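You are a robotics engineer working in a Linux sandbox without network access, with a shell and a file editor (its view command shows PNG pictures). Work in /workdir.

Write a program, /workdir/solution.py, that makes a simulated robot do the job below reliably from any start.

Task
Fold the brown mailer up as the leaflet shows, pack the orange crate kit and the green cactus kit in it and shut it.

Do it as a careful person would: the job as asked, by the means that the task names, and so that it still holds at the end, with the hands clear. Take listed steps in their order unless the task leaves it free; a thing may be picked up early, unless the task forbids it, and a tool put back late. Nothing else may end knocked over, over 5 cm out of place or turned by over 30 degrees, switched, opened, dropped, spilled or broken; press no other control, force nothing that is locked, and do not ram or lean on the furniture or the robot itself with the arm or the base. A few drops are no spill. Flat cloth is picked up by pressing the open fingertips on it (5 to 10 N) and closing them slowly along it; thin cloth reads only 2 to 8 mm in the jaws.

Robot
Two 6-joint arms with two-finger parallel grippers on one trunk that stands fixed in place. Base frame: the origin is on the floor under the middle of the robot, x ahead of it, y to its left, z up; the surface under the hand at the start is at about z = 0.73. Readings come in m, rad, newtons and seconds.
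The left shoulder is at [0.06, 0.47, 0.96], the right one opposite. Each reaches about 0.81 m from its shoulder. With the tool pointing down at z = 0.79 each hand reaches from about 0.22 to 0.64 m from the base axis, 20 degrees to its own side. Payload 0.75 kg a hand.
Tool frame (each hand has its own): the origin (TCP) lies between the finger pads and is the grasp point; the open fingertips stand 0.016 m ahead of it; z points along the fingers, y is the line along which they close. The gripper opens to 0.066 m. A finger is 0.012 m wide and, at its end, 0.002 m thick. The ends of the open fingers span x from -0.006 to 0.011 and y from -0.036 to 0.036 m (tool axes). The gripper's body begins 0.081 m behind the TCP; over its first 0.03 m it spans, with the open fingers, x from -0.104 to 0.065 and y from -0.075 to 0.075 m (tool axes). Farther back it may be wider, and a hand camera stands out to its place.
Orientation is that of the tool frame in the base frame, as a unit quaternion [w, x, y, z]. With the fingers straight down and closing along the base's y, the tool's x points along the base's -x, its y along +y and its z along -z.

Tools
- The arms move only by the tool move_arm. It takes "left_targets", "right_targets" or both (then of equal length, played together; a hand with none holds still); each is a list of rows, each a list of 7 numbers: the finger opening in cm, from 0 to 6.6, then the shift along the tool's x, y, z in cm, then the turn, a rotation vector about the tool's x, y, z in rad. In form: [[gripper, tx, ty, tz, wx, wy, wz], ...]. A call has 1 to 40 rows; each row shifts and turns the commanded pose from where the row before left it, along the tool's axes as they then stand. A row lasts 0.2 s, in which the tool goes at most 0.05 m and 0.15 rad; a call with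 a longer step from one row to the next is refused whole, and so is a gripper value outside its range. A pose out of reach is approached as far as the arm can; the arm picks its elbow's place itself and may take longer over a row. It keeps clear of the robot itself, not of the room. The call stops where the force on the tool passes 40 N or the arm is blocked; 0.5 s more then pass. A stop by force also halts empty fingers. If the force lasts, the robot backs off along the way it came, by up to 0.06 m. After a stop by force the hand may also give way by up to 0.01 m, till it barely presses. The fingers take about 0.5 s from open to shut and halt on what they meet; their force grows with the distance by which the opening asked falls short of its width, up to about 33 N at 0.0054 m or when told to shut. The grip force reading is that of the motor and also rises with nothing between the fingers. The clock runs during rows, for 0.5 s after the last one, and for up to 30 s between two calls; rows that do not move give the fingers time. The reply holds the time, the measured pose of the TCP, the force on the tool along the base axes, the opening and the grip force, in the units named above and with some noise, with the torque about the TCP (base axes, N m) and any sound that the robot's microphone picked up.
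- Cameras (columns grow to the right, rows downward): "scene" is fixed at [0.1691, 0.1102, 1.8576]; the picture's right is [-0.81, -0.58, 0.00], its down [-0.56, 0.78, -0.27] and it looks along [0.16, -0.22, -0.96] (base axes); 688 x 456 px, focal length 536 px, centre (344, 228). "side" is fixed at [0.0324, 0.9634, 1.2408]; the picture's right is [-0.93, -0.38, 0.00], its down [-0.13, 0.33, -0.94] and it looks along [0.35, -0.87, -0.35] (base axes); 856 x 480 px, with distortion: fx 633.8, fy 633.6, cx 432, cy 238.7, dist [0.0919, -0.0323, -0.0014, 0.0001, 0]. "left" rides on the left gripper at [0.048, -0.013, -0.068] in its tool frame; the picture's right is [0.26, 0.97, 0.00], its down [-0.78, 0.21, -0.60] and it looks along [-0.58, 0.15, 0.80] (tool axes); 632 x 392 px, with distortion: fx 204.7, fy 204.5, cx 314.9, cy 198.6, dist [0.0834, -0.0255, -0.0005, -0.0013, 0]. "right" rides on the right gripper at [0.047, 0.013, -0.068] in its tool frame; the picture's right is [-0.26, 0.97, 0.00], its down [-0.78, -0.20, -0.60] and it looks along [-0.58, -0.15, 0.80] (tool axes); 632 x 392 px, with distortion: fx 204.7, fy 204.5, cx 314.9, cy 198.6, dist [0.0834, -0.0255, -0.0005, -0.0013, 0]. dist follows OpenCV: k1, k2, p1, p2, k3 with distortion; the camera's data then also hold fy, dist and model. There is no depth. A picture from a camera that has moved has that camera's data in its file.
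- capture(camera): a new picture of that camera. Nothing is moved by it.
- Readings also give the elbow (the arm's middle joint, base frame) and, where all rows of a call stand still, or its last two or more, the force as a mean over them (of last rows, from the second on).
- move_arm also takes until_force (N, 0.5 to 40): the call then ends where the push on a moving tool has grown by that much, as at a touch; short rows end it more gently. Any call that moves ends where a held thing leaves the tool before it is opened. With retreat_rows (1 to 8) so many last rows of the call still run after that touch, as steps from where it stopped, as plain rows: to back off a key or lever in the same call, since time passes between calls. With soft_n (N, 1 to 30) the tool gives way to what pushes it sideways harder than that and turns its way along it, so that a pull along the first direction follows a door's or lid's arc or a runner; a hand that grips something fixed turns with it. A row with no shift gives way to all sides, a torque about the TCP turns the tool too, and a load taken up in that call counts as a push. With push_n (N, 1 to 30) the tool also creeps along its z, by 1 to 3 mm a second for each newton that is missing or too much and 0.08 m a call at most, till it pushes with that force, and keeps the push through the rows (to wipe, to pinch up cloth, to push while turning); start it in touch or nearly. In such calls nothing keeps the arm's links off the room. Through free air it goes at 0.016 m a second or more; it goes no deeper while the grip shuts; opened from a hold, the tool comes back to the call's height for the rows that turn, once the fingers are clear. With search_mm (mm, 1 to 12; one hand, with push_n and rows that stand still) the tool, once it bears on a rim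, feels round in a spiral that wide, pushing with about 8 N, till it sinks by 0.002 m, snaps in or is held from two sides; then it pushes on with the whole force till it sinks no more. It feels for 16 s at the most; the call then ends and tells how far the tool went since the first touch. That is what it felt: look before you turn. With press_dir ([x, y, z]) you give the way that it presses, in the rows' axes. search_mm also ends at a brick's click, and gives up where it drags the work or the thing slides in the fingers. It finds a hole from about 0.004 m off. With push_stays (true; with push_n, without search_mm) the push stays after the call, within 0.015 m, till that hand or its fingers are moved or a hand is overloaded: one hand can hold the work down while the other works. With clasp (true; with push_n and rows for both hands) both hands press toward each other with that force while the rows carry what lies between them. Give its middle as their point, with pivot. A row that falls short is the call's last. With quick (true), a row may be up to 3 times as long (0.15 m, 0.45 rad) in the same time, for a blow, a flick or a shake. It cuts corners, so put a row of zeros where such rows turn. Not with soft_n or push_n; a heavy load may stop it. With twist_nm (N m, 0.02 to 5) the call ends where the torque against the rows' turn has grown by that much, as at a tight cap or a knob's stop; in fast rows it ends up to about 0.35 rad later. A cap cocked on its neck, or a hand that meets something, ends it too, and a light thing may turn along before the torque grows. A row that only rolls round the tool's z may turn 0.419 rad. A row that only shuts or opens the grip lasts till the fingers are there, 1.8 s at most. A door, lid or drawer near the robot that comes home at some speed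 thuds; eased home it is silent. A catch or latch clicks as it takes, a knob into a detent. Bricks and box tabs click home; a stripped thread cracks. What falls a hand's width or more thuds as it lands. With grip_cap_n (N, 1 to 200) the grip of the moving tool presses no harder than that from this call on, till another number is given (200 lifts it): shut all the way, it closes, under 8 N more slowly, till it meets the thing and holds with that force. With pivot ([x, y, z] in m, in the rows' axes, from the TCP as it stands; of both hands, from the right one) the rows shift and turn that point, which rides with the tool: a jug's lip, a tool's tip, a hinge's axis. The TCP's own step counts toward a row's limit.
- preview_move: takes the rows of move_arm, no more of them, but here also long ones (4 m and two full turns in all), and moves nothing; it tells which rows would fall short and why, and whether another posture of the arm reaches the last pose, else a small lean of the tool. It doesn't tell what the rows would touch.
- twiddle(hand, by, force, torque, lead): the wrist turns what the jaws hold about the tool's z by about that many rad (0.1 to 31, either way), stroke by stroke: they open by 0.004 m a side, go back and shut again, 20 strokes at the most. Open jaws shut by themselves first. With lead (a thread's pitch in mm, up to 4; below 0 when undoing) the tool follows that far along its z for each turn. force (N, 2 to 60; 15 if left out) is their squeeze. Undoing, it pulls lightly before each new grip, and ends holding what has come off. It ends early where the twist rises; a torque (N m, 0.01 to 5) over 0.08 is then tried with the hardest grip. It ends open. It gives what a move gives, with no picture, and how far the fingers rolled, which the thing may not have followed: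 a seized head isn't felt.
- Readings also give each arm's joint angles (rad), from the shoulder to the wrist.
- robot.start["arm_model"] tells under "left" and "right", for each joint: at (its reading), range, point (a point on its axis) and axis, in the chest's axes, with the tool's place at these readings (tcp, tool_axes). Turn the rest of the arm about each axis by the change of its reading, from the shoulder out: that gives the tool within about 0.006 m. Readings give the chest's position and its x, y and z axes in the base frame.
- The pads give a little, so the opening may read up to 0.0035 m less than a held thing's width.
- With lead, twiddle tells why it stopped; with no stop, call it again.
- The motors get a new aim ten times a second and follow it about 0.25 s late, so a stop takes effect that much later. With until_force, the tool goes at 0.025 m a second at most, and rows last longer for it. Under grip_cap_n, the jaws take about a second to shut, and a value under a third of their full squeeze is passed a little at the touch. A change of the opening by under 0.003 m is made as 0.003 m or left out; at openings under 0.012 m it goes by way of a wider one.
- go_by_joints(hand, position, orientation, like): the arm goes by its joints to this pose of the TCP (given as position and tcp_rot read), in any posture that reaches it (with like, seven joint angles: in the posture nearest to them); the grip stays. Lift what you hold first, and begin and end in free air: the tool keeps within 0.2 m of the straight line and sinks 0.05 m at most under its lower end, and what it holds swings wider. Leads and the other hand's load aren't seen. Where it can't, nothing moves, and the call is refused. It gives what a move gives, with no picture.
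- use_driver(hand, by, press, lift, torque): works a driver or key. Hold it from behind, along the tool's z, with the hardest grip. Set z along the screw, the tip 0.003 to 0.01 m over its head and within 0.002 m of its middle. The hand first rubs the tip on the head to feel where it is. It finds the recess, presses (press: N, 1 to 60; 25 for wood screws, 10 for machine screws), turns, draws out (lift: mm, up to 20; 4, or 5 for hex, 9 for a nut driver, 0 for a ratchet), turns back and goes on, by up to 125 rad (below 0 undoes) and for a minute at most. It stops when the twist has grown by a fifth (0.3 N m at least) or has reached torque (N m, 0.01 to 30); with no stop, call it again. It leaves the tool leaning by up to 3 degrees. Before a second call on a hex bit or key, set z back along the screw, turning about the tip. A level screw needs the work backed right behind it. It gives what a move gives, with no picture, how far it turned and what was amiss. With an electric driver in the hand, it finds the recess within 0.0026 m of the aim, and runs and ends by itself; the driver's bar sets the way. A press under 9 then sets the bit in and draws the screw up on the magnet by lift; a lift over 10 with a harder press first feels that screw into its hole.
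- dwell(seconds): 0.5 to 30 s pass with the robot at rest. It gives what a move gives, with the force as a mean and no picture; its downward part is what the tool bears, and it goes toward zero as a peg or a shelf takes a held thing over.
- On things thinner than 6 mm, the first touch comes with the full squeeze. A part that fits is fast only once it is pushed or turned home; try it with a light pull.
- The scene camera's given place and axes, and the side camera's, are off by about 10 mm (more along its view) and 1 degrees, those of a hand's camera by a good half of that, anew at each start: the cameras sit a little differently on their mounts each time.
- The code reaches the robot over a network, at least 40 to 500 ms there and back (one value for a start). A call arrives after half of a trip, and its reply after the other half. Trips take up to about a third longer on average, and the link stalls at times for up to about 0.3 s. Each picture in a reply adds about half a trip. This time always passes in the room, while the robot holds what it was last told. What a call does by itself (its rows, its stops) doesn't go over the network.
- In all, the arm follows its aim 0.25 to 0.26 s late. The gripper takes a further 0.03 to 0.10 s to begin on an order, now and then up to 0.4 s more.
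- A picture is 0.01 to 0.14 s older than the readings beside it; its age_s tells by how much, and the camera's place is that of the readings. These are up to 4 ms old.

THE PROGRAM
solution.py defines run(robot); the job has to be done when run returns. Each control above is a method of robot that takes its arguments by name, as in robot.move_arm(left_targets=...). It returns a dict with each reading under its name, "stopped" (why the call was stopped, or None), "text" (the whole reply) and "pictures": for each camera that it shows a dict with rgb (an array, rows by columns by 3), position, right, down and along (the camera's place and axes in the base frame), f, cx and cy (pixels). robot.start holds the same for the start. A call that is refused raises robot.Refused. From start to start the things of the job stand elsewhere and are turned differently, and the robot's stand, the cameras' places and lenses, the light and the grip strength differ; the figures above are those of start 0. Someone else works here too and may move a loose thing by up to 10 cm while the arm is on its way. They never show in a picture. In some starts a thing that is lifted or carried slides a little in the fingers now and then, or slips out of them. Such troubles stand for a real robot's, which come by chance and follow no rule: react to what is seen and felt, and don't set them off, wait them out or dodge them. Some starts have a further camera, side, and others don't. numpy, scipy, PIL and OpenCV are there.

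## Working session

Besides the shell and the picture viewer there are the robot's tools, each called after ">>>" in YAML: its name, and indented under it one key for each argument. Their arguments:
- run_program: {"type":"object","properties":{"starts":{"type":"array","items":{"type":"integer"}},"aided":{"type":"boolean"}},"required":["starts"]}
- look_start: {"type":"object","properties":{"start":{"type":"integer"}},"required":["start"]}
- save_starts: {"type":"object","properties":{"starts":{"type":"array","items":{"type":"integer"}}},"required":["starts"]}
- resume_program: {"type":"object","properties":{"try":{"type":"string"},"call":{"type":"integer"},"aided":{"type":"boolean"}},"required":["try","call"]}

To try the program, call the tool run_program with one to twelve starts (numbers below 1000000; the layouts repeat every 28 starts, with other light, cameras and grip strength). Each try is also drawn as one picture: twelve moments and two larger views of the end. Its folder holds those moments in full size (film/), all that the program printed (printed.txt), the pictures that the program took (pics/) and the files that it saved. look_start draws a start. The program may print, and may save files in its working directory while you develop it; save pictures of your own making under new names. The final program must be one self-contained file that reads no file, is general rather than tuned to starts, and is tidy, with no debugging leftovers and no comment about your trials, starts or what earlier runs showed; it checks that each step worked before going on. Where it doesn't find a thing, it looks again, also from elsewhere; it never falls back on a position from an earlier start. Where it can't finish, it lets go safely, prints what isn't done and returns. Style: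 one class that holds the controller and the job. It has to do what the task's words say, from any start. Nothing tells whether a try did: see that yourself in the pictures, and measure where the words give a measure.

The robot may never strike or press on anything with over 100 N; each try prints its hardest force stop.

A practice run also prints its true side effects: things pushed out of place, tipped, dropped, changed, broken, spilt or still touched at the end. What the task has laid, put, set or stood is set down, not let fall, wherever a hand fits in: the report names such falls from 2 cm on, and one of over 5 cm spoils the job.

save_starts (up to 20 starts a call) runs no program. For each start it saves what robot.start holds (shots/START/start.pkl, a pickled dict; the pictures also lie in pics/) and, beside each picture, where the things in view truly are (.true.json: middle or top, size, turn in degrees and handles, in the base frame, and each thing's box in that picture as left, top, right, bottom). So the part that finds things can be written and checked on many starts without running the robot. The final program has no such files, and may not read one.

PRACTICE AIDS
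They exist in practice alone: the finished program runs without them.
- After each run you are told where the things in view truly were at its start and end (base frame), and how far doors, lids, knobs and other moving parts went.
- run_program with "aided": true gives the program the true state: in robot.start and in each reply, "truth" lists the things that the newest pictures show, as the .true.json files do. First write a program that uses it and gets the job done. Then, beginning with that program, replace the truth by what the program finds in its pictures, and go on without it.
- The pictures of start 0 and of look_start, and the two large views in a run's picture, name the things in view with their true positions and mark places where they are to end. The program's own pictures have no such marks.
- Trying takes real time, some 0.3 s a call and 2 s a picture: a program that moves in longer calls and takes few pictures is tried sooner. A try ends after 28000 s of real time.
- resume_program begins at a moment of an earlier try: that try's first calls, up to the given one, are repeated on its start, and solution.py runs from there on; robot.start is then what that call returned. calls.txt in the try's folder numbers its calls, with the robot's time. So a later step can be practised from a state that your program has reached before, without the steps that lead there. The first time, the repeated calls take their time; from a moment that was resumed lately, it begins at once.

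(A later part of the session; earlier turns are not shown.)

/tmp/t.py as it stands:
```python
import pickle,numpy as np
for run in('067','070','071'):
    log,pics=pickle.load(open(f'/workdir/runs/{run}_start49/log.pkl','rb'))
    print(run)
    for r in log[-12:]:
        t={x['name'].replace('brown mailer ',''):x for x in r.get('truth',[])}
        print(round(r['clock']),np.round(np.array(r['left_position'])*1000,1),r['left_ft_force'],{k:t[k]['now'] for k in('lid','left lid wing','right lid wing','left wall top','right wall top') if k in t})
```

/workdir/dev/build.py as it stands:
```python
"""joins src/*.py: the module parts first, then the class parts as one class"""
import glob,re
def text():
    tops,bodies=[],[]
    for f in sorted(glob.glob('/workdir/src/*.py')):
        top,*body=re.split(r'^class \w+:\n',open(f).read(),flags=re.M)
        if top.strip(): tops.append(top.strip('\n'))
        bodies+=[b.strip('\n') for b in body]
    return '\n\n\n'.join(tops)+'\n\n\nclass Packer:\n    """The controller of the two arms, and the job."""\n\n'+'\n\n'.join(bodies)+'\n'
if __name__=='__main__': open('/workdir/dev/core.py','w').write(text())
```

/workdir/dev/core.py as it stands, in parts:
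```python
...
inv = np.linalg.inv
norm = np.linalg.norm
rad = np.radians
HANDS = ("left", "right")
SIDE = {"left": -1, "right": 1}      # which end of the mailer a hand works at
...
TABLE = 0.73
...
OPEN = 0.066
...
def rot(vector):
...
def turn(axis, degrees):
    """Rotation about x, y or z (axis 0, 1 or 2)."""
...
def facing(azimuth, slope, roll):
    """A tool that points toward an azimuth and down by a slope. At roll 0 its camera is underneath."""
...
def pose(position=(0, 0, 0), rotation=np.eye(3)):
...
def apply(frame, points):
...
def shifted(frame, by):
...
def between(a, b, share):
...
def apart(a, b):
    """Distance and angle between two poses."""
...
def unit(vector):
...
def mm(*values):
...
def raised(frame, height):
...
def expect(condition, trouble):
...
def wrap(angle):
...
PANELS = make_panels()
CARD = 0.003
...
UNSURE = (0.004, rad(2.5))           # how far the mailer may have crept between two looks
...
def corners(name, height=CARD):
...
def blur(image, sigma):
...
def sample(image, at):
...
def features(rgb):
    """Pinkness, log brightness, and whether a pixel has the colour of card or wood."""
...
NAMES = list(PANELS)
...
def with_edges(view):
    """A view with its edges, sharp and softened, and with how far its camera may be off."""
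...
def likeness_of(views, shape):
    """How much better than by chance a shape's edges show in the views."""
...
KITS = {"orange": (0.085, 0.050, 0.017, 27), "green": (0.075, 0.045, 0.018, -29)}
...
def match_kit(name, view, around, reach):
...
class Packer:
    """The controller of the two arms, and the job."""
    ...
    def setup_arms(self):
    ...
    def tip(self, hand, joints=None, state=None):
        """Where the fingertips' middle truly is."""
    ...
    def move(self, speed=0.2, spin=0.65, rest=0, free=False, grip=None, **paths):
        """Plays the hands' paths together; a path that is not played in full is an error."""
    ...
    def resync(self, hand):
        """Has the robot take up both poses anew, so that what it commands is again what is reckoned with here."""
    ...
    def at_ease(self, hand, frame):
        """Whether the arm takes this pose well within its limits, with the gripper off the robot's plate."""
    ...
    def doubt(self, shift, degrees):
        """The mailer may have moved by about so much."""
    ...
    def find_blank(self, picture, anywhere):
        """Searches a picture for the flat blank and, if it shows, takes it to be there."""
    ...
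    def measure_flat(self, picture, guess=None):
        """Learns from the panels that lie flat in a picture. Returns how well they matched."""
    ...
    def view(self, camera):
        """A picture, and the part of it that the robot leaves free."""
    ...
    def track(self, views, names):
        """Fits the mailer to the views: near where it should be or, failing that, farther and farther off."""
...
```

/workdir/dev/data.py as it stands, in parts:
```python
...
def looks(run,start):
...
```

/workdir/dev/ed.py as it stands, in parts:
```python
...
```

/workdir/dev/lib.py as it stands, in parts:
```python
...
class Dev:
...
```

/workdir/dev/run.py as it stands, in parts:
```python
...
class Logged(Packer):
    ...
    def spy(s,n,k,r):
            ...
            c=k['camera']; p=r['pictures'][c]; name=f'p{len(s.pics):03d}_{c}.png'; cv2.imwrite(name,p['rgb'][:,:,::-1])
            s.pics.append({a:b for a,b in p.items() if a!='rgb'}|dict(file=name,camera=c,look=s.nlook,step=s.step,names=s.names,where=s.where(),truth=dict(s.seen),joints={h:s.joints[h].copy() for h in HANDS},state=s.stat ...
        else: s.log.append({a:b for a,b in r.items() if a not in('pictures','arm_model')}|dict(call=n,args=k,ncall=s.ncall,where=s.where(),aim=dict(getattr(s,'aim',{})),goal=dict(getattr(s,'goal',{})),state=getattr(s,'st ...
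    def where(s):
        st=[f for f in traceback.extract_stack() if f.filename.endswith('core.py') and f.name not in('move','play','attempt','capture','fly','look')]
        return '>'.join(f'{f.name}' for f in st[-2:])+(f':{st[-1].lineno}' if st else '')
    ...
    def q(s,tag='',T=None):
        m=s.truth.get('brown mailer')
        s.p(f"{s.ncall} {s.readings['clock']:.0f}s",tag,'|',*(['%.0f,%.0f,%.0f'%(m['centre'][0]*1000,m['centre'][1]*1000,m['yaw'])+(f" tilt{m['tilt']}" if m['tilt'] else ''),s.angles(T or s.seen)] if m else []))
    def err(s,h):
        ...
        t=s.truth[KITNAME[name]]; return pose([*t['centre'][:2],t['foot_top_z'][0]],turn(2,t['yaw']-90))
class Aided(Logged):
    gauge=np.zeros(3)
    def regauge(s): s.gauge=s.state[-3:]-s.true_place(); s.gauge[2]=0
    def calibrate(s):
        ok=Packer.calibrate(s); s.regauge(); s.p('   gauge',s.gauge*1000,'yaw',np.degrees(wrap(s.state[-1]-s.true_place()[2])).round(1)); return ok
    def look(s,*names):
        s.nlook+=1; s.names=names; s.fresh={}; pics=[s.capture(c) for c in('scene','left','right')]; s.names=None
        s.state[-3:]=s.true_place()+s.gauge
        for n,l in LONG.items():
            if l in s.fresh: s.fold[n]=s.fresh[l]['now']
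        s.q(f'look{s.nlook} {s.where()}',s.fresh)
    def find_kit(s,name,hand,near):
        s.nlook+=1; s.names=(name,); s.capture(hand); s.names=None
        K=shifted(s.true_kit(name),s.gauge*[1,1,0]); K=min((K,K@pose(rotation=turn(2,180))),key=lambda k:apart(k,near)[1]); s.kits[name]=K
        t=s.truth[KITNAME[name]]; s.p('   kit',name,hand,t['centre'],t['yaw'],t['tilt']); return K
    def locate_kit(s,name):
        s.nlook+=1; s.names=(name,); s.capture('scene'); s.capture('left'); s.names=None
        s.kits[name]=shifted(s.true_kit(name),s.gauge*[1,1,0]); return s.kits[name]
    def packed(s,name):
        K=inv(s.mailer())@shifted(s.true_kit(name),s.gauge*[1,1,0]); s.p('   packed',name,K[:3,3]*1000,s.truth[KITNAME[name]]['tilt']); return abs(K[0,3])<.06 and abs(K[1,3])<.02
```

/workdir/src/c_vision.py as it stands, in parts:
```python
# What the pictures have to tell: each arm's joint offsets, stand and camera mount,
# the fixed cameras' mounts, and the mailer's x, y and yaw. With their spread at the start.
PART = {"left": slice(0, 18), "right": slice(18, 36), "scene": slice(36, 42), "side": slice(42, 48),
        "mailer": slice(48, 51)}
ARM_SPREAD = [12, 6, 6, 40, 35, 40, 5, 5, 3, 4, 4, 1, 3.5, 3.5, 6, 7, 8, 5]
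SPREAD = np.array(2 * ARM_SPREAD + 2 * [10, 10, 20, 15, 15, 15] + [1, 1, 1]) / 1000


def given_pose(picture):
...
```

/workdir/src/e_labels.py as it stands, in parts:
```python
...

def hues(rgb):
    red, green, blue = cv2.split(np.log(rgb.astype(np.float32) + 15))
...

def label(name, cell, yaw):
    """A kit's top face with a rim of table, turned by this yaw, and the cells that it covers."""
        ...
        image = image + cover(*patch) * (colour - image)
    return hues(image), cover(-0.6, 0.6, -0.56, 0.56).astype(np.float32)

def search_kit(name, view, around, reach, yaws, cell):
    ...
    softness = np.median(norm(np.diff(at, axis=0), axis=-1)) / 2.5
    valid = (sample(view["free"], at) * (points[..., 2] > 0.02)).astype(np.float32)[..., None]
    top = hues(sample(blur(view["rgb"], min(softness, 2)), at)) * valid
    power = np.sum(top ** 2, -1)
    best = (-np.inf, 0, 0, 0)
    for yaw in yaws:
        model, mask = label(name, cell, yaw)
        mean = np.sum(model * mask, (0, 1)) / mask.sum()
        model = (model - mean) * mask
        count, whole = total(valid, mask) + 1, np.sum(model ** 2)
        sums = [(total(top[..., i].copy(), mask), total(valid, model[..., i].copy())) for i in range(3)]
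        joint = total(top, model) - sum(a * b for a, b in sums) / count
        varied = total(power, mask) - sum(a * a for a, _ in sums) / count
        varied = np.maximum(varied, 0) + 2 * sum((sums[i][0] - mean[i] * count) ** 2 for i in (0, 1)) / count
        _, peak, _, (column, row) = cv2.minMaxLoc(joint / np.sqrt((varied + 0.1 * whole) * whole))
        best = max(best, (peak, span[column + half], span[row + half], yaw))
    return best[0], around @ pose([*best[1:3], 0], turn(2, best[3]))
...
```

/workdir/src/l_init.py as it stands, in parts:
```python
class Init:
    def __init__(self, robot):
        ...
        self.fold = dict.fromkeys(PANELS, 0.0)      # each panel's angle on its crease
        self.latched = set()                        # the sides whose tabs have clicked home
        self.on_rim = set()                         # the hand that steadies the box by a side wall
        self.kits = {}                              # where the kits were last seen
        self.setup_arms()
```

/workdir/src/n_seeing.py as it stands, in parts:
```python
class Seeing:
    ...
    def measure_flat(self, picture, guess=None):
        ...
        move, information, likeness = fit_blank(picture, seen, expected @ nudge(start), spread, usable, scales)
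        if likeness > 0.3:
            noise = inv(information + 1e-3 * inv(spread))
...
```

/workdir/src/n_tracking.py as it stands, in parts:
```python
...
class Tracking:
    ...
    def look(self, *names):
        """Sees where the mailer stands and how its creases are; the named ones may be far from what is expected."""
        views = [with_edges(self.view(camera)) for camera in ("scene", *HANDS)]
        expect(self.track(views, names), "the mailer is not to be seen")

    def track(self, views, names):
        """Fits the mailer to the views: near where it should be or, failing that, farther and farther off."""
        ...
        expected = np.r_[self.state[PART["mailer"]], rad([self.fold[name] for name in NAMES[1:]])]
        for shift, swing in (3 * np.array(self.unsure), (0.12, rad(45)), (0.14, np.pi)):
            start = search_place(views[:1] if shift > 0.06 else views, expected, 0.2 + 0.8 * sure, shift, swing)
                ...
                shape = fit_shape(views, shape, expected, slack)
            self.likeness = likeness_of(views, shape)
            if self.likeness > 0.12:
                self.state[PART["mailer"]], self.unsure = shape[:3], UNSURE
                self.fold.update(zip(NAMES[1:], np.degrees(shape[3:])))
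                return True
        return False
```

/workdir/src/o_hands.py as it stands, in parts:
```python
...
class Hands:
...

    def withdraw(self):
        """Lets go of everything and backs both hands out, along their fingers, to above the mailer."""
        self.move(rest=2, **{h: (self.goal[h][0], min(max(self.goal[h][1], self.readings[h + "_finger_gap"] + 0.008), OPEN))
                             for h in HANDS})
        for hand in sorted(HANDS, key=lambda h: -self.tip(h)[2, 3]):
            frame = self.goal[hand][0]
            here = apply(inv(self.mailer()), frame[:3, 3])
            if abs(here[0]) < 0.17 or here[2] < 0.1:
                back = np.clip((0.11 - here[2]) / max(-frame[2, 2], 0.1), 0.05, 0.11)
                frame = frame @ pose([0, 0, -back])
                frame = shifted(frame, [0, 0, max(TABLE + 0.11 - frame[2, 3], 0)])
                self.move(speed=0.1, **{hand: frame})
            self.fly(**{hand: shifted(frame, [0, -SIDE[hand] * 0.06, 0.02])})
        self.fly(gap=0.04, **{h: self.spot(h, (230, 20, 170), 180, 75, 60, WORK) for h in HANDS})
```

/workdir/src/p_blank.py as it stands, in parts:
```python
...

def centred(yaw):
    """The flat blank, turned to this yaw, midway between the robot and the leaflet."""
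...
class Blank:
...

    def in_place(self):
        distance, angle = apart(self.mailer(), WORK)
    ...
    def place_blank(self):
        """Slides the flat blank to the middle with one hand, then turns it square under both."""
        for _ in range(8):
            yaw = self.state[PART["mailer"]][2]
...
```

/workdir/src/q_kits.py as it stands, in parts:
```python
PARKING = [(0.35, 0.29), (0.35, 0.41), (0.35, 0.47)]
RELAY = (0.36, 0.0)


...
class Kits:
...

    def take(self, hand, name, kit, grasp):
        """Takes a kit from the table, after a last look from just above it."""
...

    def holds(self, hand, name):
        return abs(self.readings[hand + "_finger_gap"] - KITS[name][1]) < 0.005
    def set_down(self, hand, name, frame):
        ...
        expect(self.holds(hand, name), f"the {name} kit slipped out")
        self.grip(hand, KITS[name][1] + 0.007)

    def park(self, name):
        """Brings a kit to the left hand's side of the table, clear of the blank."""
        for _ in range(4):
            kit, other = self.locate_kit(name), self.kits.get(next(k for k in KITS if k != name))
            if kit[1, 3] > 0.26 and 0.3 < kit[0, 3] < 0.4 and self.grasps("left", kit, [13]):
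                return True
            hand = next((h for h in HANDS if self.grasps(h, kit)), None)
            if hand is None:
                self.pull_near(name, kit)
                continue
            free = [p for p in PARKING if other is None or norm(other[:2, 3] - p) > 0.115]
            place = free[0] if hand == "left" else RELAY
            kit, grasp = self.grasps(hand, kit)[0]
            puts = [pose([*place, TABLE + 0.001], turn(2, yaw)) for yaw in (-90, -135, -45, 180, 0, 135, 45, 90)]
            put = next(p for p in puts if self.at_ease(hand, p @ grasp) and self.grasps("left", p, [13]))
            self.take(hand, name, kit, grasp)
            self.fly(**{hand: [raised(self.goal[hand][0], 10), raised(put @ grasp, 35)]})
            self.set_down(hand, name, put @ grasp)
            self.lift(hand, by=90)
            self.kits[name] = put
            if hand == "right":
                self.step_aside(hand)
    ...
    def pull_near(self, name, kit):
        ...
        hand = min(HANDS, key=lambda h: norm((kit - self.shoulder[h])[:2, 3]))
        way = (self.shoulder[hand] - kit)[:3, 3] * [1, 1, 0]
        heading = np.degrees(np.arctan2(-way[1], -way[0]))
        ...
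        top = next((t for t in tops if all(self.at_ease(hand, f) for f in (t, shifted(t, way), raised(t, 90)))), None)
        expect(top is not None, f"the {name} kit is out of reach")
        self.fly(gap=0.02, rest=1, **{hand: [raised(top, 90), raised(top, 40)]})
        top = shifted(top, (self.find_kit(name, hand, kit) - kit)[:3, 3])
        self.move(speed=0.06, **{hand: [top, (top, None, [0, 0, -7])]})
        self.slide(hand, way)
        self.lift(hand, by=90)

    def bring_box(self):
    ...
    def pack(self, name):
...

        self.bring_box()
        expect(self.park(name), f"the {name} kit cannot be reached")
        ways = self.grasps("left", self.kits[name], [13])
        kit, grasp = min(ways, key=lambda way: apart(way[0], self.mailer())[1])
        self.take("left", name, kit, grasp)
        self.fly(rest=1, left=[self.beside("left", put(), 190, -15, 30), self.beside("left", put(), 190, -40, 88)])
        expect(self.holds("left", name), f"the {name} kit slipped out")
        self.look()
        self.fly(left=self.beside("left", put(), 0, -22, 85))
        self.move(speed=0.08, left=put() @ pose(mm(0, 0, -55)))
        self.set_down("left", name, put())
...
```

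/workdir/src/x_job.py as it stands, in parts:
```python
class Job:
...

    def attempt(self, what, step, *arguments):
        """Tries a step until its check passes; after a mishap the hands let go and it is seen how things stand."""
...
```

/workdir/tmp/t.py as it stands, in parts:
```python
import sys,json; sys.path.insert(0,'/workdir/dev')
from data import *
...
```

```bash
cd /workdir && python3 - <<'E'
import sys; sys.path.insert(0,'/workdir/dev')
from ed import *
cut('e_labels.py','def hues(','def label(','''def hues(name, rgb):
    """How much each pixel has of a kit's colour, and of white."""
    red, green, blue = cv2.split(np.log(rgb.astype(np.float32) + 15))
    colour = red - green - 0.17 if name == "orange" else green - np.maximum(red, blue) + 0.02
    return [np.clip(colour, 0, 0.35), np.minimum(np.minimum(red, green), blue) - 5]


''')
sub('e_labels.py',("return hues(image), cover(-0.6, 0.6, -0.56, 0.56).astype(np.float32)","return hues(name, image), cover(-0.6, 0.6, -0.56, 0.56)[..., 0].astype(np.float32)"))
cut('e_labels.py','    valid = (sample(','        best = max(','''    valid = (sample(view["free"], at) * (points[..., 2] > 0.02)).astype(np.float32)
    layers = [layer * valid for layer in hues(name, sample(blur(view["rgb"], np.clip(softness, 0.3, 2)), at))]
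    best = (-np.inf, 0, 0, 0)
    for yaw in yaws:
        models, mask = label(name, cell, yaw)
        count, score = total(valid, mask) + 1, 1
        for layer, model in zip(layers, models):
            model = (model - np.sum(model * mask) / mask.sum()) * mask
            mean, whole = total(layer, mask) / count, np.sum(model ** 2)
            varied = np.maximum(total(layer ** 2, mask) - count * mean ** 2, 0) + 0.1 * whole
            score = score * np.maximum(total(layer, model) - mean * total(valid, model), 0) / np.sqrt(varied * whole)
        _, peak, _, (column, row) = cv2.minMaxLoc(score)
''')
E
python3 dev/build.py; OMP_NUM_THREADS=1 python3 tmp/t.py | cut -c1-90 | awk 'NR<=15{print;next}{printf "%s %s %s %s %s %s;  ", $3,$4,$5,$6,$7,$8; if(NR%3==0)print ""}'
```

```text
  0 0.59  36mm    1 0.54  36mm    0 |   1 0.15  35mm   77 0.47   4mm    1
  2 0.46  11mm    1 0.48  11mm    1 |   3 0.52  14mm    0 0.21   9mm    4
  4 0.21 341mm  -61 0.11  41mm  -49 |   5 0.45  36mm    0 0.50  35mm    0
  6 0.16 438mm  -22 0.37  17mm   -2 |   7 0.43  21mm    1 0.37  20mm    1
  8 0.18 418mm  -97 0.13 389mm  -15 |   9 0.42  10mm   -1 0.51  12mm    0
 10 0.43   7mm    0 0.45   8mm   -1 |  11 0.55  18mm    0 0.42  18mm    0
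 12 0.55  11mm    0 0.55  12mm   -1 |  13 0.18 433mm  138 0.13 558mm    8
 14 0.45  27mm   -1 0.50  25mm    0 |  15 0.57  13mm    0 0.53  18mm    0
 16 0.67  25mm    1 0.62  25mm    0 |  17 0.14 292mm  -37 0.15 420mm  138
 18 0.39  26mm    0 0.50  22mm   -1 |  19 0.17   7mm    2 0.20 399mm  153
 20 0.35  19mm    0 0.17 315mm  -14 |  21 0.26  13mm  179 0.25  29mm   -1
 22 0.16  36mm   -4 0.47  35mm    1 |  23 0.47  14mm   -1 0.56  12mm   -1
 24 0.47  10mm   -1 0.54   6mm    0 |  25 0.61  13mm    0 0.49  12mm    0
 26 0.18 402mm  149 0.52  15mm    0 |  27 0.54  14mm    0 0.55  11mm    0
0.45918385471616474
1 orange scene 0.44 [ 2.8;  1 orange left 0.11 [-89.4 206.8];  2 green scene 0.42 [ 1.3;  
2 green left 0.52 [ 2.7;  3 green scene 0.42 [ 1.3;  3 green left 0.52 [ 2.7;  
4 orange scene 0.44 [ 2.8;  4 orange left 0.12 [-89.4 206.8];  5 orange left 0.75 [ 3.;  
6 orange scene 0.15 [386.3 84.7];  6 orange left 0.68 [ 3.1;  49 orange scene 0.46 [3.8 1.;  
49 orange left 0.29 [ -40.2;  50 orange left 0.69 [3.1 0.5];  53 green scene 0.38 [ 2.1;  
53 green left 0.61 [ 2.8;  54 green left 0.65 [1.6 0.3];  1 orange scene 0.45 [-3.3 -4.;  
1 orange left 0.42 [ 1.1;  2 green scene 0.38 [-3.3 3.1];  2 green left 0.11 [ 44.9;  
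3 orange scene 0.44 [-3.3 -4.;  3 orange left 0.41 [ 1.1;  4 orange left 0.56 [-1.2 0.1];  
5 orange scene 0.27 [-3.6 2.;  5 orange left 0.61 [-2.8 -0.6];  6 green scene 0.38 [-3.3 3.1];  
6 green left 0.21 [-14.7 -5.;  7 green left 0.67 [-3.7 -0.5];  8 green scene 0.32 [-5.5 0.5];  
8 green left 0.61 [-4.1 -1.4];  
```

```bash
cd /workdir && cat > tmp/t3.py <<'E'
import sys,json; sys.path.insert(0,'/workdir/dev')
from data import *
for st in (139,112,113,117,123,133):
    L,pics=looks(83,st); p=pics[0]; d=offline([p]); d.unsure=UNSURE; d.state[:]=0; d.spread=np.diag(SPREAD**2); q=load(p); q['seen']=features(q['rgb'])
    sc,*pl=d.find_blank(q,True); d.state[-3:]=pl; d.doubt(.03,5); lk=d.measure_flat(q); t=p['truth']['brown mailer']
    d.capture=lambda c:q; v=with_edges(d.view('scene')); d.unsure=UNSURE; s=d.state[-3:].copy(); d.track([v],())
    print(st,f'{sc:.1f} {lk:.2f} {d.likeness:.2f}',np.array(pl)*[1e3,1e3,57.3],s*[1e3,1e3,57.3],d.state[-3:]*[1e3,1e3,57.3],t['centre'],t['yaw'])
E
python3 tmp/t3.py; cp runs/083_start139/p000_scene.png tmp/a.png; cat dev/DR; cat dev/dry.py | head -60
```

```text
139 108.7 0.30 0.09 [ 370. -227. -117.] [ 370. -227. -117.] [ 370. -227. -117.] [0.362, -0.246, 0.731] -117.0
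112 124.0 0.53 0.17 [ 346. -263.  -72.] [ 336.  -264.   -72.1] [ 336.7 -264.2  -71.9] [0.333, -0.262, 0.731] -72.0
113 47.9 0.38 0.17 [ 400. -203.  -36.] [ 401.  -200.6  -35.9] [ 400.6 -199.1  -36. ] [0.398, -0.201, 0.731] -36.0
117 116.3 0.37 0.15 [ 307.  -38. -126.] [ 313.6  -41.5 -126.9] [ 312.4  -41.2 -126.9] [0.316, -0.049, 0.731] -127.0
123 114.0 0.45 0.17 [ 490. -194.  138.] [ 485.2 -187.4  138.5] [ 482.6 -186.8  138.7] [0.493, -0.171, 0.731] 138.0
133 113.6 0.45 0.14 [307. -53. -93.] [314.4 -59.6 -93.9] [314.1 -57.6 -93.9] [0.297, -0.045, 0.731] -93.0
#!/bin/bash
# DR layout first last pattern : dry run, only serious lines (or lines matching pattern)
cd /workdir; dev/DRY $1 $2 $3 2>&1 | grep -E "REACH|LIM|SING|Error|Traceback|line |==|cmd ([0-9]|1[0-3]|-[0-9]+)( |$)|table=-|plate=-${4:+|$4}" | cut -c1-${W:-130}
"""dry run of the whole job: python3 dev/dry.py start first last"""
import sys,os,json,glob; sys.path.insert(0,'/workdir/dev')
from geo import *
import traceback
class D(Dry,Packer):
    def grip(s,h,g,cap=200):
        s.goal[h]=(s.goal[h][0],g,s.goal[h][2]); s.heard+='click' if s.clicky else ''
        s.readings[h+'_finger_gap']=g if g else .009 if traceback.extract_stack()[-2].name=="clamp_side" else s.width if cap<50 else .002; return s.readings[h+'_finger_gap']
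    clicky=False; width=.009
    def tamp(s,h): s.clicky=True; Packer.tamp(s,h); s.clicky=False
    def look(s,*n): pass
    def lag(s,h): return 0
    def locate_kit(s,n): s.width=KITS[n][1]; return s.kits[n]
    def find_kit(s,n,h,near): return near
    def packed(s,n): return True
    def pull_near(s,n,k):
        Packer.pull_near(s,n,k); s.kits[n]=pose([*s.goal[s.last][0][:2,3],TABLE],k[:3,:3]); print('   pulled',n)
    def slide(s,h,by): s.last=h; return Packer.slide(s,h,by)
    def calibrate(s):
        for v in VIEWS: s.fly(gap=OPEN,**{h:s.spot(h,*v,WORK) for h in HANDS})
        return True
    def find_mailer(s): s.step_aside(*HANDS); return True
    def withdraw(s): raise SystemExit('withdraw')
    def probe(s,t):
        if 'mishap' in t: print(t)
for n in map(int,sys.argv[1].split(',')):
    d=D(R0(n)); d.verbose=bool(os.environ.get('V'))
    T={t['name']:t for f in glob.glob(f'/workdir/shots/{n}/pics/*.true.json') for t in json.load(open(f))['things']}
    m=T['brown mailer']; d.begin(*m['centre'][:2],m['yaw'])
    for k in KITS:
        t=next(t for a,t in T.items() if a.startswith(k)); d.kits[k]=pose([*t['centre'][:2],TABLE],turn(2,t['yaw']-90))
    for i,(what,*step) in enumerate(d.steps()):
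        if int(sys.argv[2])<=i<=int(sys.argv[3]):
            r=d.rows; d.attempt(what,*step); print(f'== {n}: {i} {what} {(d.rows-r)*.2:.0f}s')
    if os.environ.get('SHOW'): d.show(*map(int,os.environ['SHOW'].split(',')))
```

View /workdir/tmp/a.png

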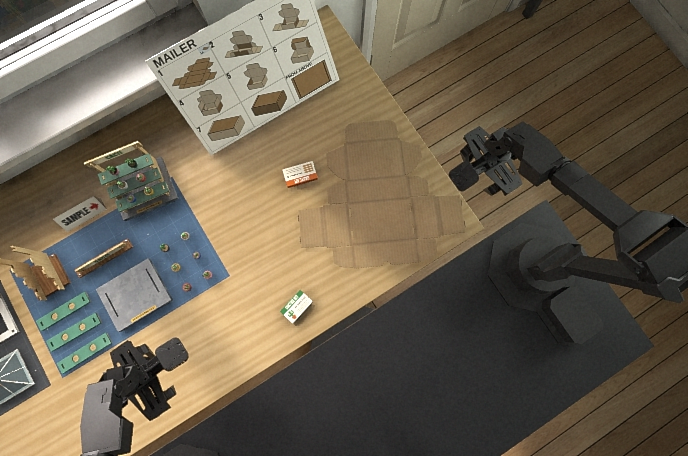

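```bash
cd /workdir && python3 - <<'E'
import sys; sys.path.insert(0,'/workdir/dev')
from ed import *
sub('n_seeing.py',("if likeness > 0.3:","if likeness > ALIKE:"))
sub('c_vision.py',('''the fixed cameras' mounts, and''','''the scene camera's mount, and'''),('''"scene": slice(36, 42), "side": slice(42, 48),
        "mailer": slice(48, 51)}''','''"scene": slice(36, 42), "mailer": slice(42, 45)}'''),("2 * [10, 10, 20, 15, 15, 15] + [1, 1, 1]) / 1000\n","[10, 10, 20, 15, 15, 15] + [1, 1, 1]) / 1000\nALIKE = 0.22        # from this likeness on, a picture is taken to show the flat blank\n"))
cut('p_blank.py','def centred(','    def in_place(','''# Where the hands wait so that the table shows from above.
ASIDE = [(400, -30, 200), (520, -90, 220), (190, -30, 260)]


def centred(yaw):
    """The flat blank, turned to this yaw, between the robot and the leaflet; while askew, farther from the mat."""
    outline = np.vstack([corners(name) for name in PANELS]) @ rot([0, 0, yaw]).T
    middle = [0.421, WORK[1, 3] - 0.035 * min(abs(wrap(yaw - rad(-90))) / rad(25), 1), TABLE]
    return pose(middle - (outline.min(0) + outline.max(0)) * [0.5, 0.5, 0], rot([0, 0, yaw]))


class Blank:
    def step_aside(self, *hands, place=ASIDE[0]):
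        self.fly(gap=OPEN, rest=1, **{h: self.spot(h, place, 180, 85, 0, WORK) for h in hands})

    def find_mailer(self):
        """Searches the whole table for the flat blank."""
        for place in ASIDE:
            self.step_aside(*HANDS, place=place)
            for camera in ("scene", *HANDS):
                picture = self.capture(camera)
                self.state[PART["mailer"]] = self.find_blank(picture, True)[1:]
                self.doubt(0.03, 5)
                if self.measure_flat(picture) > ALIKE:
                    return True
        return False

    def viewpoints(self, hand):
        """The poses for calibrating a hand, as far over toward the blank as it gets with ease."""
        way = np.clip(apply(self.mailer(), mm(0, 55, 0)) - apply(WORK, mm(0, 55, 0)), mm(-20, -220, 0), mm(40, 40, 0))
        frames = [[shifted(self.spot(hand, *view, WORK), share * way) for view in VIEWS] for share in np.linspace(1, 0, 9)]
        return next((some for some in frames if all(self.at_ease(hand, frame) for frame in some)), frames[-1])

    def calibrate(self):
        """Learns how the arms and cameras differ from their readings, from views of the flat blank."""
        pictures = [self.capture("scene")]
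        for left, right in zip(*map(self.viewpoints, HANDS)):
            self.fly(gap=OPEN, rest=2, left=left, right=right)
            pictures += [self.capture(h) for h in HANDS]
        for hand in HANDS:
            self.measure_fingers([p for p in pictures if p["camera"] == hand])
        matched = {"scene": 0, "left": 0, "right": 0}
        for picture in sorted(pictures, key=lambda p: ("scene", "right", "left").index(p["camera"])):
            guess = None if matched[picture["camera"]] else self.find_blank(picture, False)[1:]
            likeness = self.measure_flat(picture, guess)
            matched[picture["camera"]] += likeness > ALIKE
            self.note_down(f"{picture['camera'][0]}{likeness:.2f}")
        self.probe(f"calibrated {matched}")
        return min(matched[h] for h in HANDS) >= 3 or not self.find_mailer

''')
sub('p_blank.py',(" >= 3 or not self.find_mailer"," >= 3"),("for _ in range(8):","for _ in range(10):"))
sub('n_tracking.py',('''        for shift, swing in (3''','''        best = (0.07, None)
        for shift, swing in (3'''),('''            self.likeness = likeness_of(views, shape)
            if self.likeness > 0.12:
                self.state[PART["mailer"]], self.unsure = shape[:3], UNSURE
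                self.fold.update(zip(NAMES[1:], np.degrees(shape[3:])))
                return True
        return False
''','''            best = max(best, (likeness_of(views, shape), shape), key=lambda fit: fit[0])
            if best[0] > 0.13:
                break
        self.likeness, shape = best
        if shape is not None:
            self.state[PART["mailer"]], self.unsure = shape[:3], UNSURE
            self.fold.update(zip(NAMES[1:], np.degrees(shape[3:])))
        return shape is not None
'''),('''        views = [with_edges(self.view(camera)) for camera in ("scene", *HANDS)]
        expect(self.track(views, names), "the mailer is not to be seen")
''','''        views = [with_edges(self.view(camera)) for camera in ("scene", *HANDS)]
        expect(self.track(views, names), "the mailer is not to be seen")
        return views
'''))
cut('q_kits.py','    def take(self','    def holds(','''    def find_kit(self, name, hand, near):
        """Where a hand's camera sees a kit that should be near a pose; its frame is turned about like that one."""
        likeness, kit = match_kit(name, self.view(hand), near, 0.04)
        expect(likeness > 0.35, f"the {name} kit is not where it was")
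        self.kits[name] = min(kit, kit @ pose(rotation=turn(2, 180)), key=lambda k: apart(k, near)[1])
        return self.kits[name]

    def locate_kit(self, name):
        """Searches the table for a kit, with the hands elsewhere should they hide it."""
        for place in (None, *ASIDE):
            if place:
                self.step_aside("left", place=place)
            for camera, least in (("scene", 0.28), ("left", 0.42), ("right", 0.42)):
                likeness, kit = match_kit(name, self.view(camera), pose([0.42, 0.12, TABLE]), 0.42)
                if likeness > least:
                    self.kits[name] = kit
                    return kit
        raise RuntimeError(f"the {name} kit is not to be seen")

    def packed(self, name):
        """Whether a kit is seen lying on the floor of the box."""
        floor = self.mailer() @ pose([0, 0, CARD])
        for camera in ("scene", *HANDS):
            likeness, kit = match_kit(name, self.view(camera), floor, 0.06)
            if likeness > 0.2 and np.all(np.abs((inv(floor) @ kit)[:2, 3]) < mm(60, 35)):
                self.note_down(f"{camera} {likeness:.2f} {(inv(floor) @ kit)[:2, 3] * 1000}")
                return True
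        return False

    def take(self, hand, name, kit, grasp):
        """Takes a kit from the table, after a last look from just above it."""
        self.fly(gap=OPEN, rest=1, **{hand: [raised(kit @ grasp, 110), raised(kit @ grasp, 45)]})
        seen = self.find_kit(name, hand, kit)
        expect(apart(seen, kit)[1] < 0.4, f"the {name} kit has been turned")
        self.move(speed=0.08, rest=1, **{hand: [raised(seen @ grasp, 28), seen @ grasp]})
        self.grip(hand, 0, 14)
        expect(self.holds(hand, name), f"the jaws missed the {name} kit")
        self.held = hand, name, grasp
        self.move(speed=0.1, **{hand: raised(seen @ grasp, 30)})

''')
sub('q_kits.py',('''        self.grip(hand, KITS[name][1] + 0.007)
''','''        self.grip(hand, KITS[name][1] + 0.007)
        self.held = None

    def put_away(self):
        """After a mishap: sets a kit that is still in the jaws down on a free place."""
        (hand, name, grasp), self.held = self.held, None
        if self.holds(hand, name):
            put = self.parking(hand, name, grasp)
            self.move(speed=0.1, **{hand: raised(self.goal[hand][0], max(TABLE + 0.1 - self.tip(hand)[2, 3], 0) * 1000)})
            self.fly(**{hand: [raised(put @ grasp, 95), raised(put @ grasp, 30)]})
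            self.set_down(hand, name, put @ grasp)

    def parking(self, hand, name, grasp):
        """A free place for a kit that this hand reaches, and from which the left one can take it again."""
        other = self.kits.get(next(k for k in KITS if k != name))
        places = [p for p in PARKING[hand] if other is None or norm(other[:2, 3] - p) > 0.115]
        puts = [pose([*p, TABLE + 0.001], turn(2, yaw)) for p in places for yaw in (-90, -135, -45, 180, 0, 135, 45, 90)]
        put = next((p for p in puts if self.at_ease(hand, p @ grasp) and self.grasps("left", p, [13])), None)
        expect(put is not None, f"there is no place for the {name} kit")
        return put
'''),('''PARKING = [(0.35, 0.29), (0.35, 0.41), (0.35, 0.47)]
RELAY = (0.36, 0.0)
''','''# Where the kits wait: to the left of the blank, or, from the right hand, where the left one can take over.
PARKING = {"left": [(0.345, 0.29), (0.345, 0.41), (0.345, 0.47)], "right": [(0.36, 0.02), (0.35, 0.08), (0.42, -0.03)]}
'''),('''            kit, other = self.locate_kit(name), self.kits.get(next(k for k in KITS if k != name))
''','''            kit = self.locate_kit(name)
'''),("for _ in range(4):\n            kit =","for _ in range(7):\n            kit ="))
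cut('q_kits.py','            free = [p for p in PARKING if','            self.set_down(hand, name, put @ grasp)\n            self.lift','''            kit, grasp = self.grasps(hand, kit)[0]
            put = self.parking(hand, name, grasp)
            self.take(hand, name, kit, grasp)
            # The things on the mat stand higher than the kit is carried: the way leads round its corner.
            corner = between(kit, put, 0.5)
            corner[:2, 3] = min(put[0, 3], kit[0, 3]), np.clip(min(kit[1, 3], 0.14), 0.0, put[1, 3])
            way = [corner] if kit[0, 3] > 0.37 and put[1, 3] > 0.14 else []
            self.fly(**{hand: [raised(k @ grasp, 32) for k in way + [put]]})
''')
cut('q_kits.py','        way = (self.shoulder[hand] - kit)','        expect(top is not None','''        away = (kit - self.shoulder[hand])[:2, 3]
        heading = np.degrees(np.arctan2(away[1], away[0]))
        middle = kit[:3, 3] + np.r_[-0.008 * unit(away), KITS[name][2] + 0.003]
        ways = [(pose(middle, facing(heading + aside * SIDE[hand], slope, 0)), np.array([-length, 0, 0]))
                for length in (0.13, 0.1, 0.07, 0.045) for slope in (72, 64, 58, 52, 46, 40) for aside in (0, -20, 20, -35, 35)]
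        top, way = next(((t, w) for t, w in ways if all(self.at_ease(hand, shifted(t, share * w)) for share in (0, 0.5, 1))
                         and self.at_ease(hand, raised(t, 60))), (None, None))
''')
sub('q_kits.py',("[raised(top, 90), raised(top, 40)]","[raised(top, 80), raised(top, 40)]"),("        self.slide(hand, way)\n        self.lift(hand, by=90)","        self.slide(hand, way)\n        self.lift(hand, by=90)\n        self.step_aside(hand)"),
('''        self.bring_box()
''','''        if name in self.tried and self.packed(name):
            return True
        self.bring_box()
'''),('''        self.take("left", name, kit, grasp)
''','''        self.take("left", name, kit, grasp)
        self.tried.add(name)
'''),('''        self.look()
        self.fly(left=self.beside("left", put(), 0, -22, 85))
''','''        likeness, kit = match_kit(name, self.look()[1], self.tip("left") @ inv(grasp), 0.016)
        self.note_down(f"held {likeness:.2f} {(grasp @ inv(self.tip('left')) @ kit)[:2, 3] * 1000}")
        if likeness > 0.3:
            grasp = pose([0, -(grasp @ inv(self.tip("left")) @ kit)[1, 3], 0]) @ grasp
        self.fly(left=self.beside("left", put(), 0, -22, 85))
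'''))
sub('l_init.py',("        self.setup_arms()","        self.held = None                            # the hand that holds a kit, the kit, and the grasp\n        self.tried = set()                          # the kits that were taken to the box\n        self.setup_arms()"))
cut('o_hands.py','    def withdraw(self):',None,'''    def withdraw(self):
        """Lets go of everything and backs both hands out, along their fingers, to above the mailer."""
        self.on_rim.clear()
        self.resync("left")
        if self.held:
            self.put_away()
        self.move(rest=2, **{h: (self.tip(h), min(max(self.goal[h][1], self.readings[h + "_finger_gap"] + 0.008), OPEN))
                             for h in HANDS})
        for hand in sorted(HANDS, key=lambda h: -self.tip(h)[2, 3]):
            frame = self.goal[hand][0]
            here = apply(inv(self.mailer()), frame[:3, 3])
            if abs(here[0]) < 0.17 or here[2] < 0.1:
                back = np.clip((0.11 - here[2]) / max(-frame[2, 2], 0.1), 0.05, 0.11)
                frame = frame @ pose([0, 0, -back])
                frame = shifted(frame, [0, 0, max(TABLE + 0.11 - frame[2, 3], 0)])
                self.move(speed=0.1, **{hand: frame})
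            self.fly(**{hand: shifted(frame, [0, -SIDE[hand] * 0.06, 0.02])})
        self.fly(gap=0.04, **{h: self.spot(h, (210, -10, 170), 180, 72, 60, WORK) for h in HANDS})
''')
cut('x_job.py','    def attempt(',None,'''    def recover(self):
        """Takes the hands clear, as far as that can be done. Returns whether it could."""
        for _ in range(3):
            try:
                self.withdraw()
                return True
            except RuntimeError as error:
                self.probe(f"withdraw: {error}")
        return False

    def attempt(self, what, step, *arguments):
        """Tries a step until its check passes; after a mishap the hands let go and it is seen how things stand."""
        lost = False
        for _ in range(4):
            try:
                if lost:
                    self.doubt(0.008, 4)
                    self.look(*self.touched)
                self.touched, lost, trouble = set(), False, "its check failed"
                if step(*arguments):
                    return
                self.probe("mishap: " + trouble)
            except RuntimeError as error:
                trouble, lost = str(error), True
                self.probe("mishap: " + trouble)
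                expect(self.recover(), f"could not {what}: {trouble}")
        raise RuntimeError(f"could not {what}: {trouble}")

    def run(self):
        steps = list(self.steps())
        try:
            while steps:
                self.attempt(*steps[0])
                steps.pop(0)
        except (RuntimeError, self.robot.Refused) as error:
            self.recover()
            print(f"Stopped, {error}. Not done:", "; ".join(step[0] for step in steps))

    def probe(self, tag):
        pass

    def note_down(self, text):
        pass
''')
sub('n_tracking.py',('''        views = [with_edges''','''        self.touched.update(names)
        views = [with_edges'''))
sub('l_init.py',("        self.latched =","        self.touched = set()                        # the creases that the present step works on\n        self.latched ="))
s=open('dev/run.py').read()
s=s[:s.index('class Aided')]+'''class Aided(Logged):
    """real sight; the truth is only logged"""
    gauge=np.zeros(3)
    def note_down(s,t): s.out.write('   '+t if len(t)<7 else '   '+t+'\\n')
    def regauge(s): s.gauge=s.state[-3:]-s.true_place()
    def calibrate(s):
        ok=Packer.calibrate(s)
        if s.truth: s.regauge(); s.p('   gauge',s.gauge*[1000,1000,57.3])
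        return ok
    def look(s,*names):
        s.nlook+=1; s.names=names; s.fresh={}; before=s.state[-3:].copy()
        try: return Packer.look(s,*names)
        finally:
            s.names=None; e=s.state[-3:]-(s.true_place()+s.gauge if s.truth else before); e=np.r_[e[:2]*1000,np.degrees(wrap(e[2]))]
            bad=' '.join(f'{SHORT[n]}~{s.fold[n]:.0f}' for n,l in LONG.items() if (abs(s.fold[n]-s.fresh[l]['now'])>(2.5 if n in('front','back') else 7) if l in s.fresh else n in names))
            s.q(f'look{s.nlook} {s.where()} q{s.likeness:.2f}'+(f' E{e[0]:.0f},{e[1]:.0f},{e[2]:.0f}' if max(abs(e)*[1,1,2])>2.5 else '')+' '+bad,s.fresh)
    def kitlog(s,f,name,*a):
        s.nlook+=1; s.names=(name,); K=f(s,name,*a); s.names=None; t=s.truth.get(KITNAME[name])
        s.p('   '+f.__name__,name,(K[:2,3]*1000).round(),*(['err',(K[:2,3]-t['centre'][:2]-s.gauge[:2])*1000,'tilt',t['tilt']] if t else [])); return K
    def find_kit(s,*a): return s.kitlog(Packer.find_kit,*a)
    def locate_kit(s,*a): return s.kitlog(Packer.locate_kit,*a)
'''
s=s.replace("fold=dict(s.fold),","fold=dict(s.fold),latched=set(s.latched),unsure=s.unsure,gauge=getattr(s,'gauge',np.zeros(3)),")
s=s.replace("('move','play','attempt','capture','fly','look')","('move','play','attempt','capture','fly','look','view','<listcomp>')")
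s=s.replace("'centre'][1]*1000,m['yaw'])+(f\" tilt{m['tilt']}\" if m['tilt'] else ''),s.angles(T or s.seen)] if m else []))","'centre'][1]*1000,m['yaw'])+(f\" tilt{m['tilt']}\" if m['tilt'] else ''),s.angles(T or s.seen)] if m else ['%.0f,%.0f,%.0f'%tuple(s.state[-3:]*[1e3,1e3,57.3]),' '.join(f'{SHORT[n]}={s.fold[n]:.0f}' for n in LONG if abs(s.fold[n])>2.5)]))")
open('dev/run.py','w').write(s)
sub('/workdir/dev/dry.py',("def look(s,*n): pass","def look(s,*n): return [None]*3"),("        for v in VIEWS: s.fly(gap=OPEN,**{h:s.spot(h,*v,WORK) for h in HANDS})","        for l,r in zip(*map(s.viewpoints,HANDS)): s.fly(gap=OPEN,left=l,right=r)\n        print('   views',[int((s.viewpoints(h)[0]-s.spot(h,*VIEWS[0],WORK))[1,3]*1000) for h in HANDS],int((s.mailer()-WORK)[1,3]*1000))"),("class D(","import core; core.match_kit=lambda n,v,a,r:(0,a)\nclass D("))
E
python3 dev/build.py; python3 dev/dry.py $(seq -s, 0 27) 0 2 2>&1 | grep -E "REACH|LIM|SING|Error|Traceback|line |mishap|views|pulled|cmd ([0-9]|1[0-3]|-[0-9]+)( |$)|table=-|plate=-|: 2 " | cut -c1-110 | tr -s ' ' | tr '\n' ';' | sed 's/move the kits aside \([0-9]*s\);/\1\n/g'
```

```text
 views [-75, -100] -217;18 <genexpr>:1355>park:1344 l 20 left SING q5=0.10..0.52 left Q6LIM -3.11..-0.38 ;== 0: 2 37s
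 views [-69, -97] -156; pulled orange;== 1: 2 28s
 views [-92, -92] -84; pulled green;== 2: 2 34s
 views [-82, -82] -78; pulled orange;== 3: 2 28s
 views [-82, -109] -206;== 4: 2 44s
 views [-37, -37] -4; pulled green;== 5: 2 43s
 views [39, 40] 51;== 6: 2 54s
 views [-100, -100] -94; pulled green;== 7: 2 31s
 views [-88, -88] -78;== 8: 2 33s
 views [-69, -103] -107; pulled orange;== 9: 2 31s
 views [16, 16] 70;== 10: 2 41s
 views [-62, -104] -126;== 11: 2 43s
 views [-89, -107] -139; pulled orange;== 12: 2 31s
 views [-98, -118] -103;== 13: 2 41s
 views [-65, -108] -150; pulled orange;== 14: 2 31s
 views [-63, -101] -81; pulled orange;== 15: 2 37s
 views [-89, -89] -57; pulled orange;== 16: 2 28s
 views [-55, -55] -104;== 17: 2 32s
 views [24, 24] 61;== 18: 2 28s
 views [-96, -96] -80;== 19: 2 40s
 views [-74, -74] -77;== 20: 2 41s
 views [-2, -2] 0;== 21: 2 20s
 views [-94, -94] -119;== 22: 2 44s
 views [39, 40] 96;== 23: 2 45s
 views [-71, -94] -164;== 24: 2 34s
 views [-75, -100] -146;== 25: 2 44s
 views [-78, -105] -182;== 26: 2 48s
 views [-82, -109] -201;== 27: 2 63s
```

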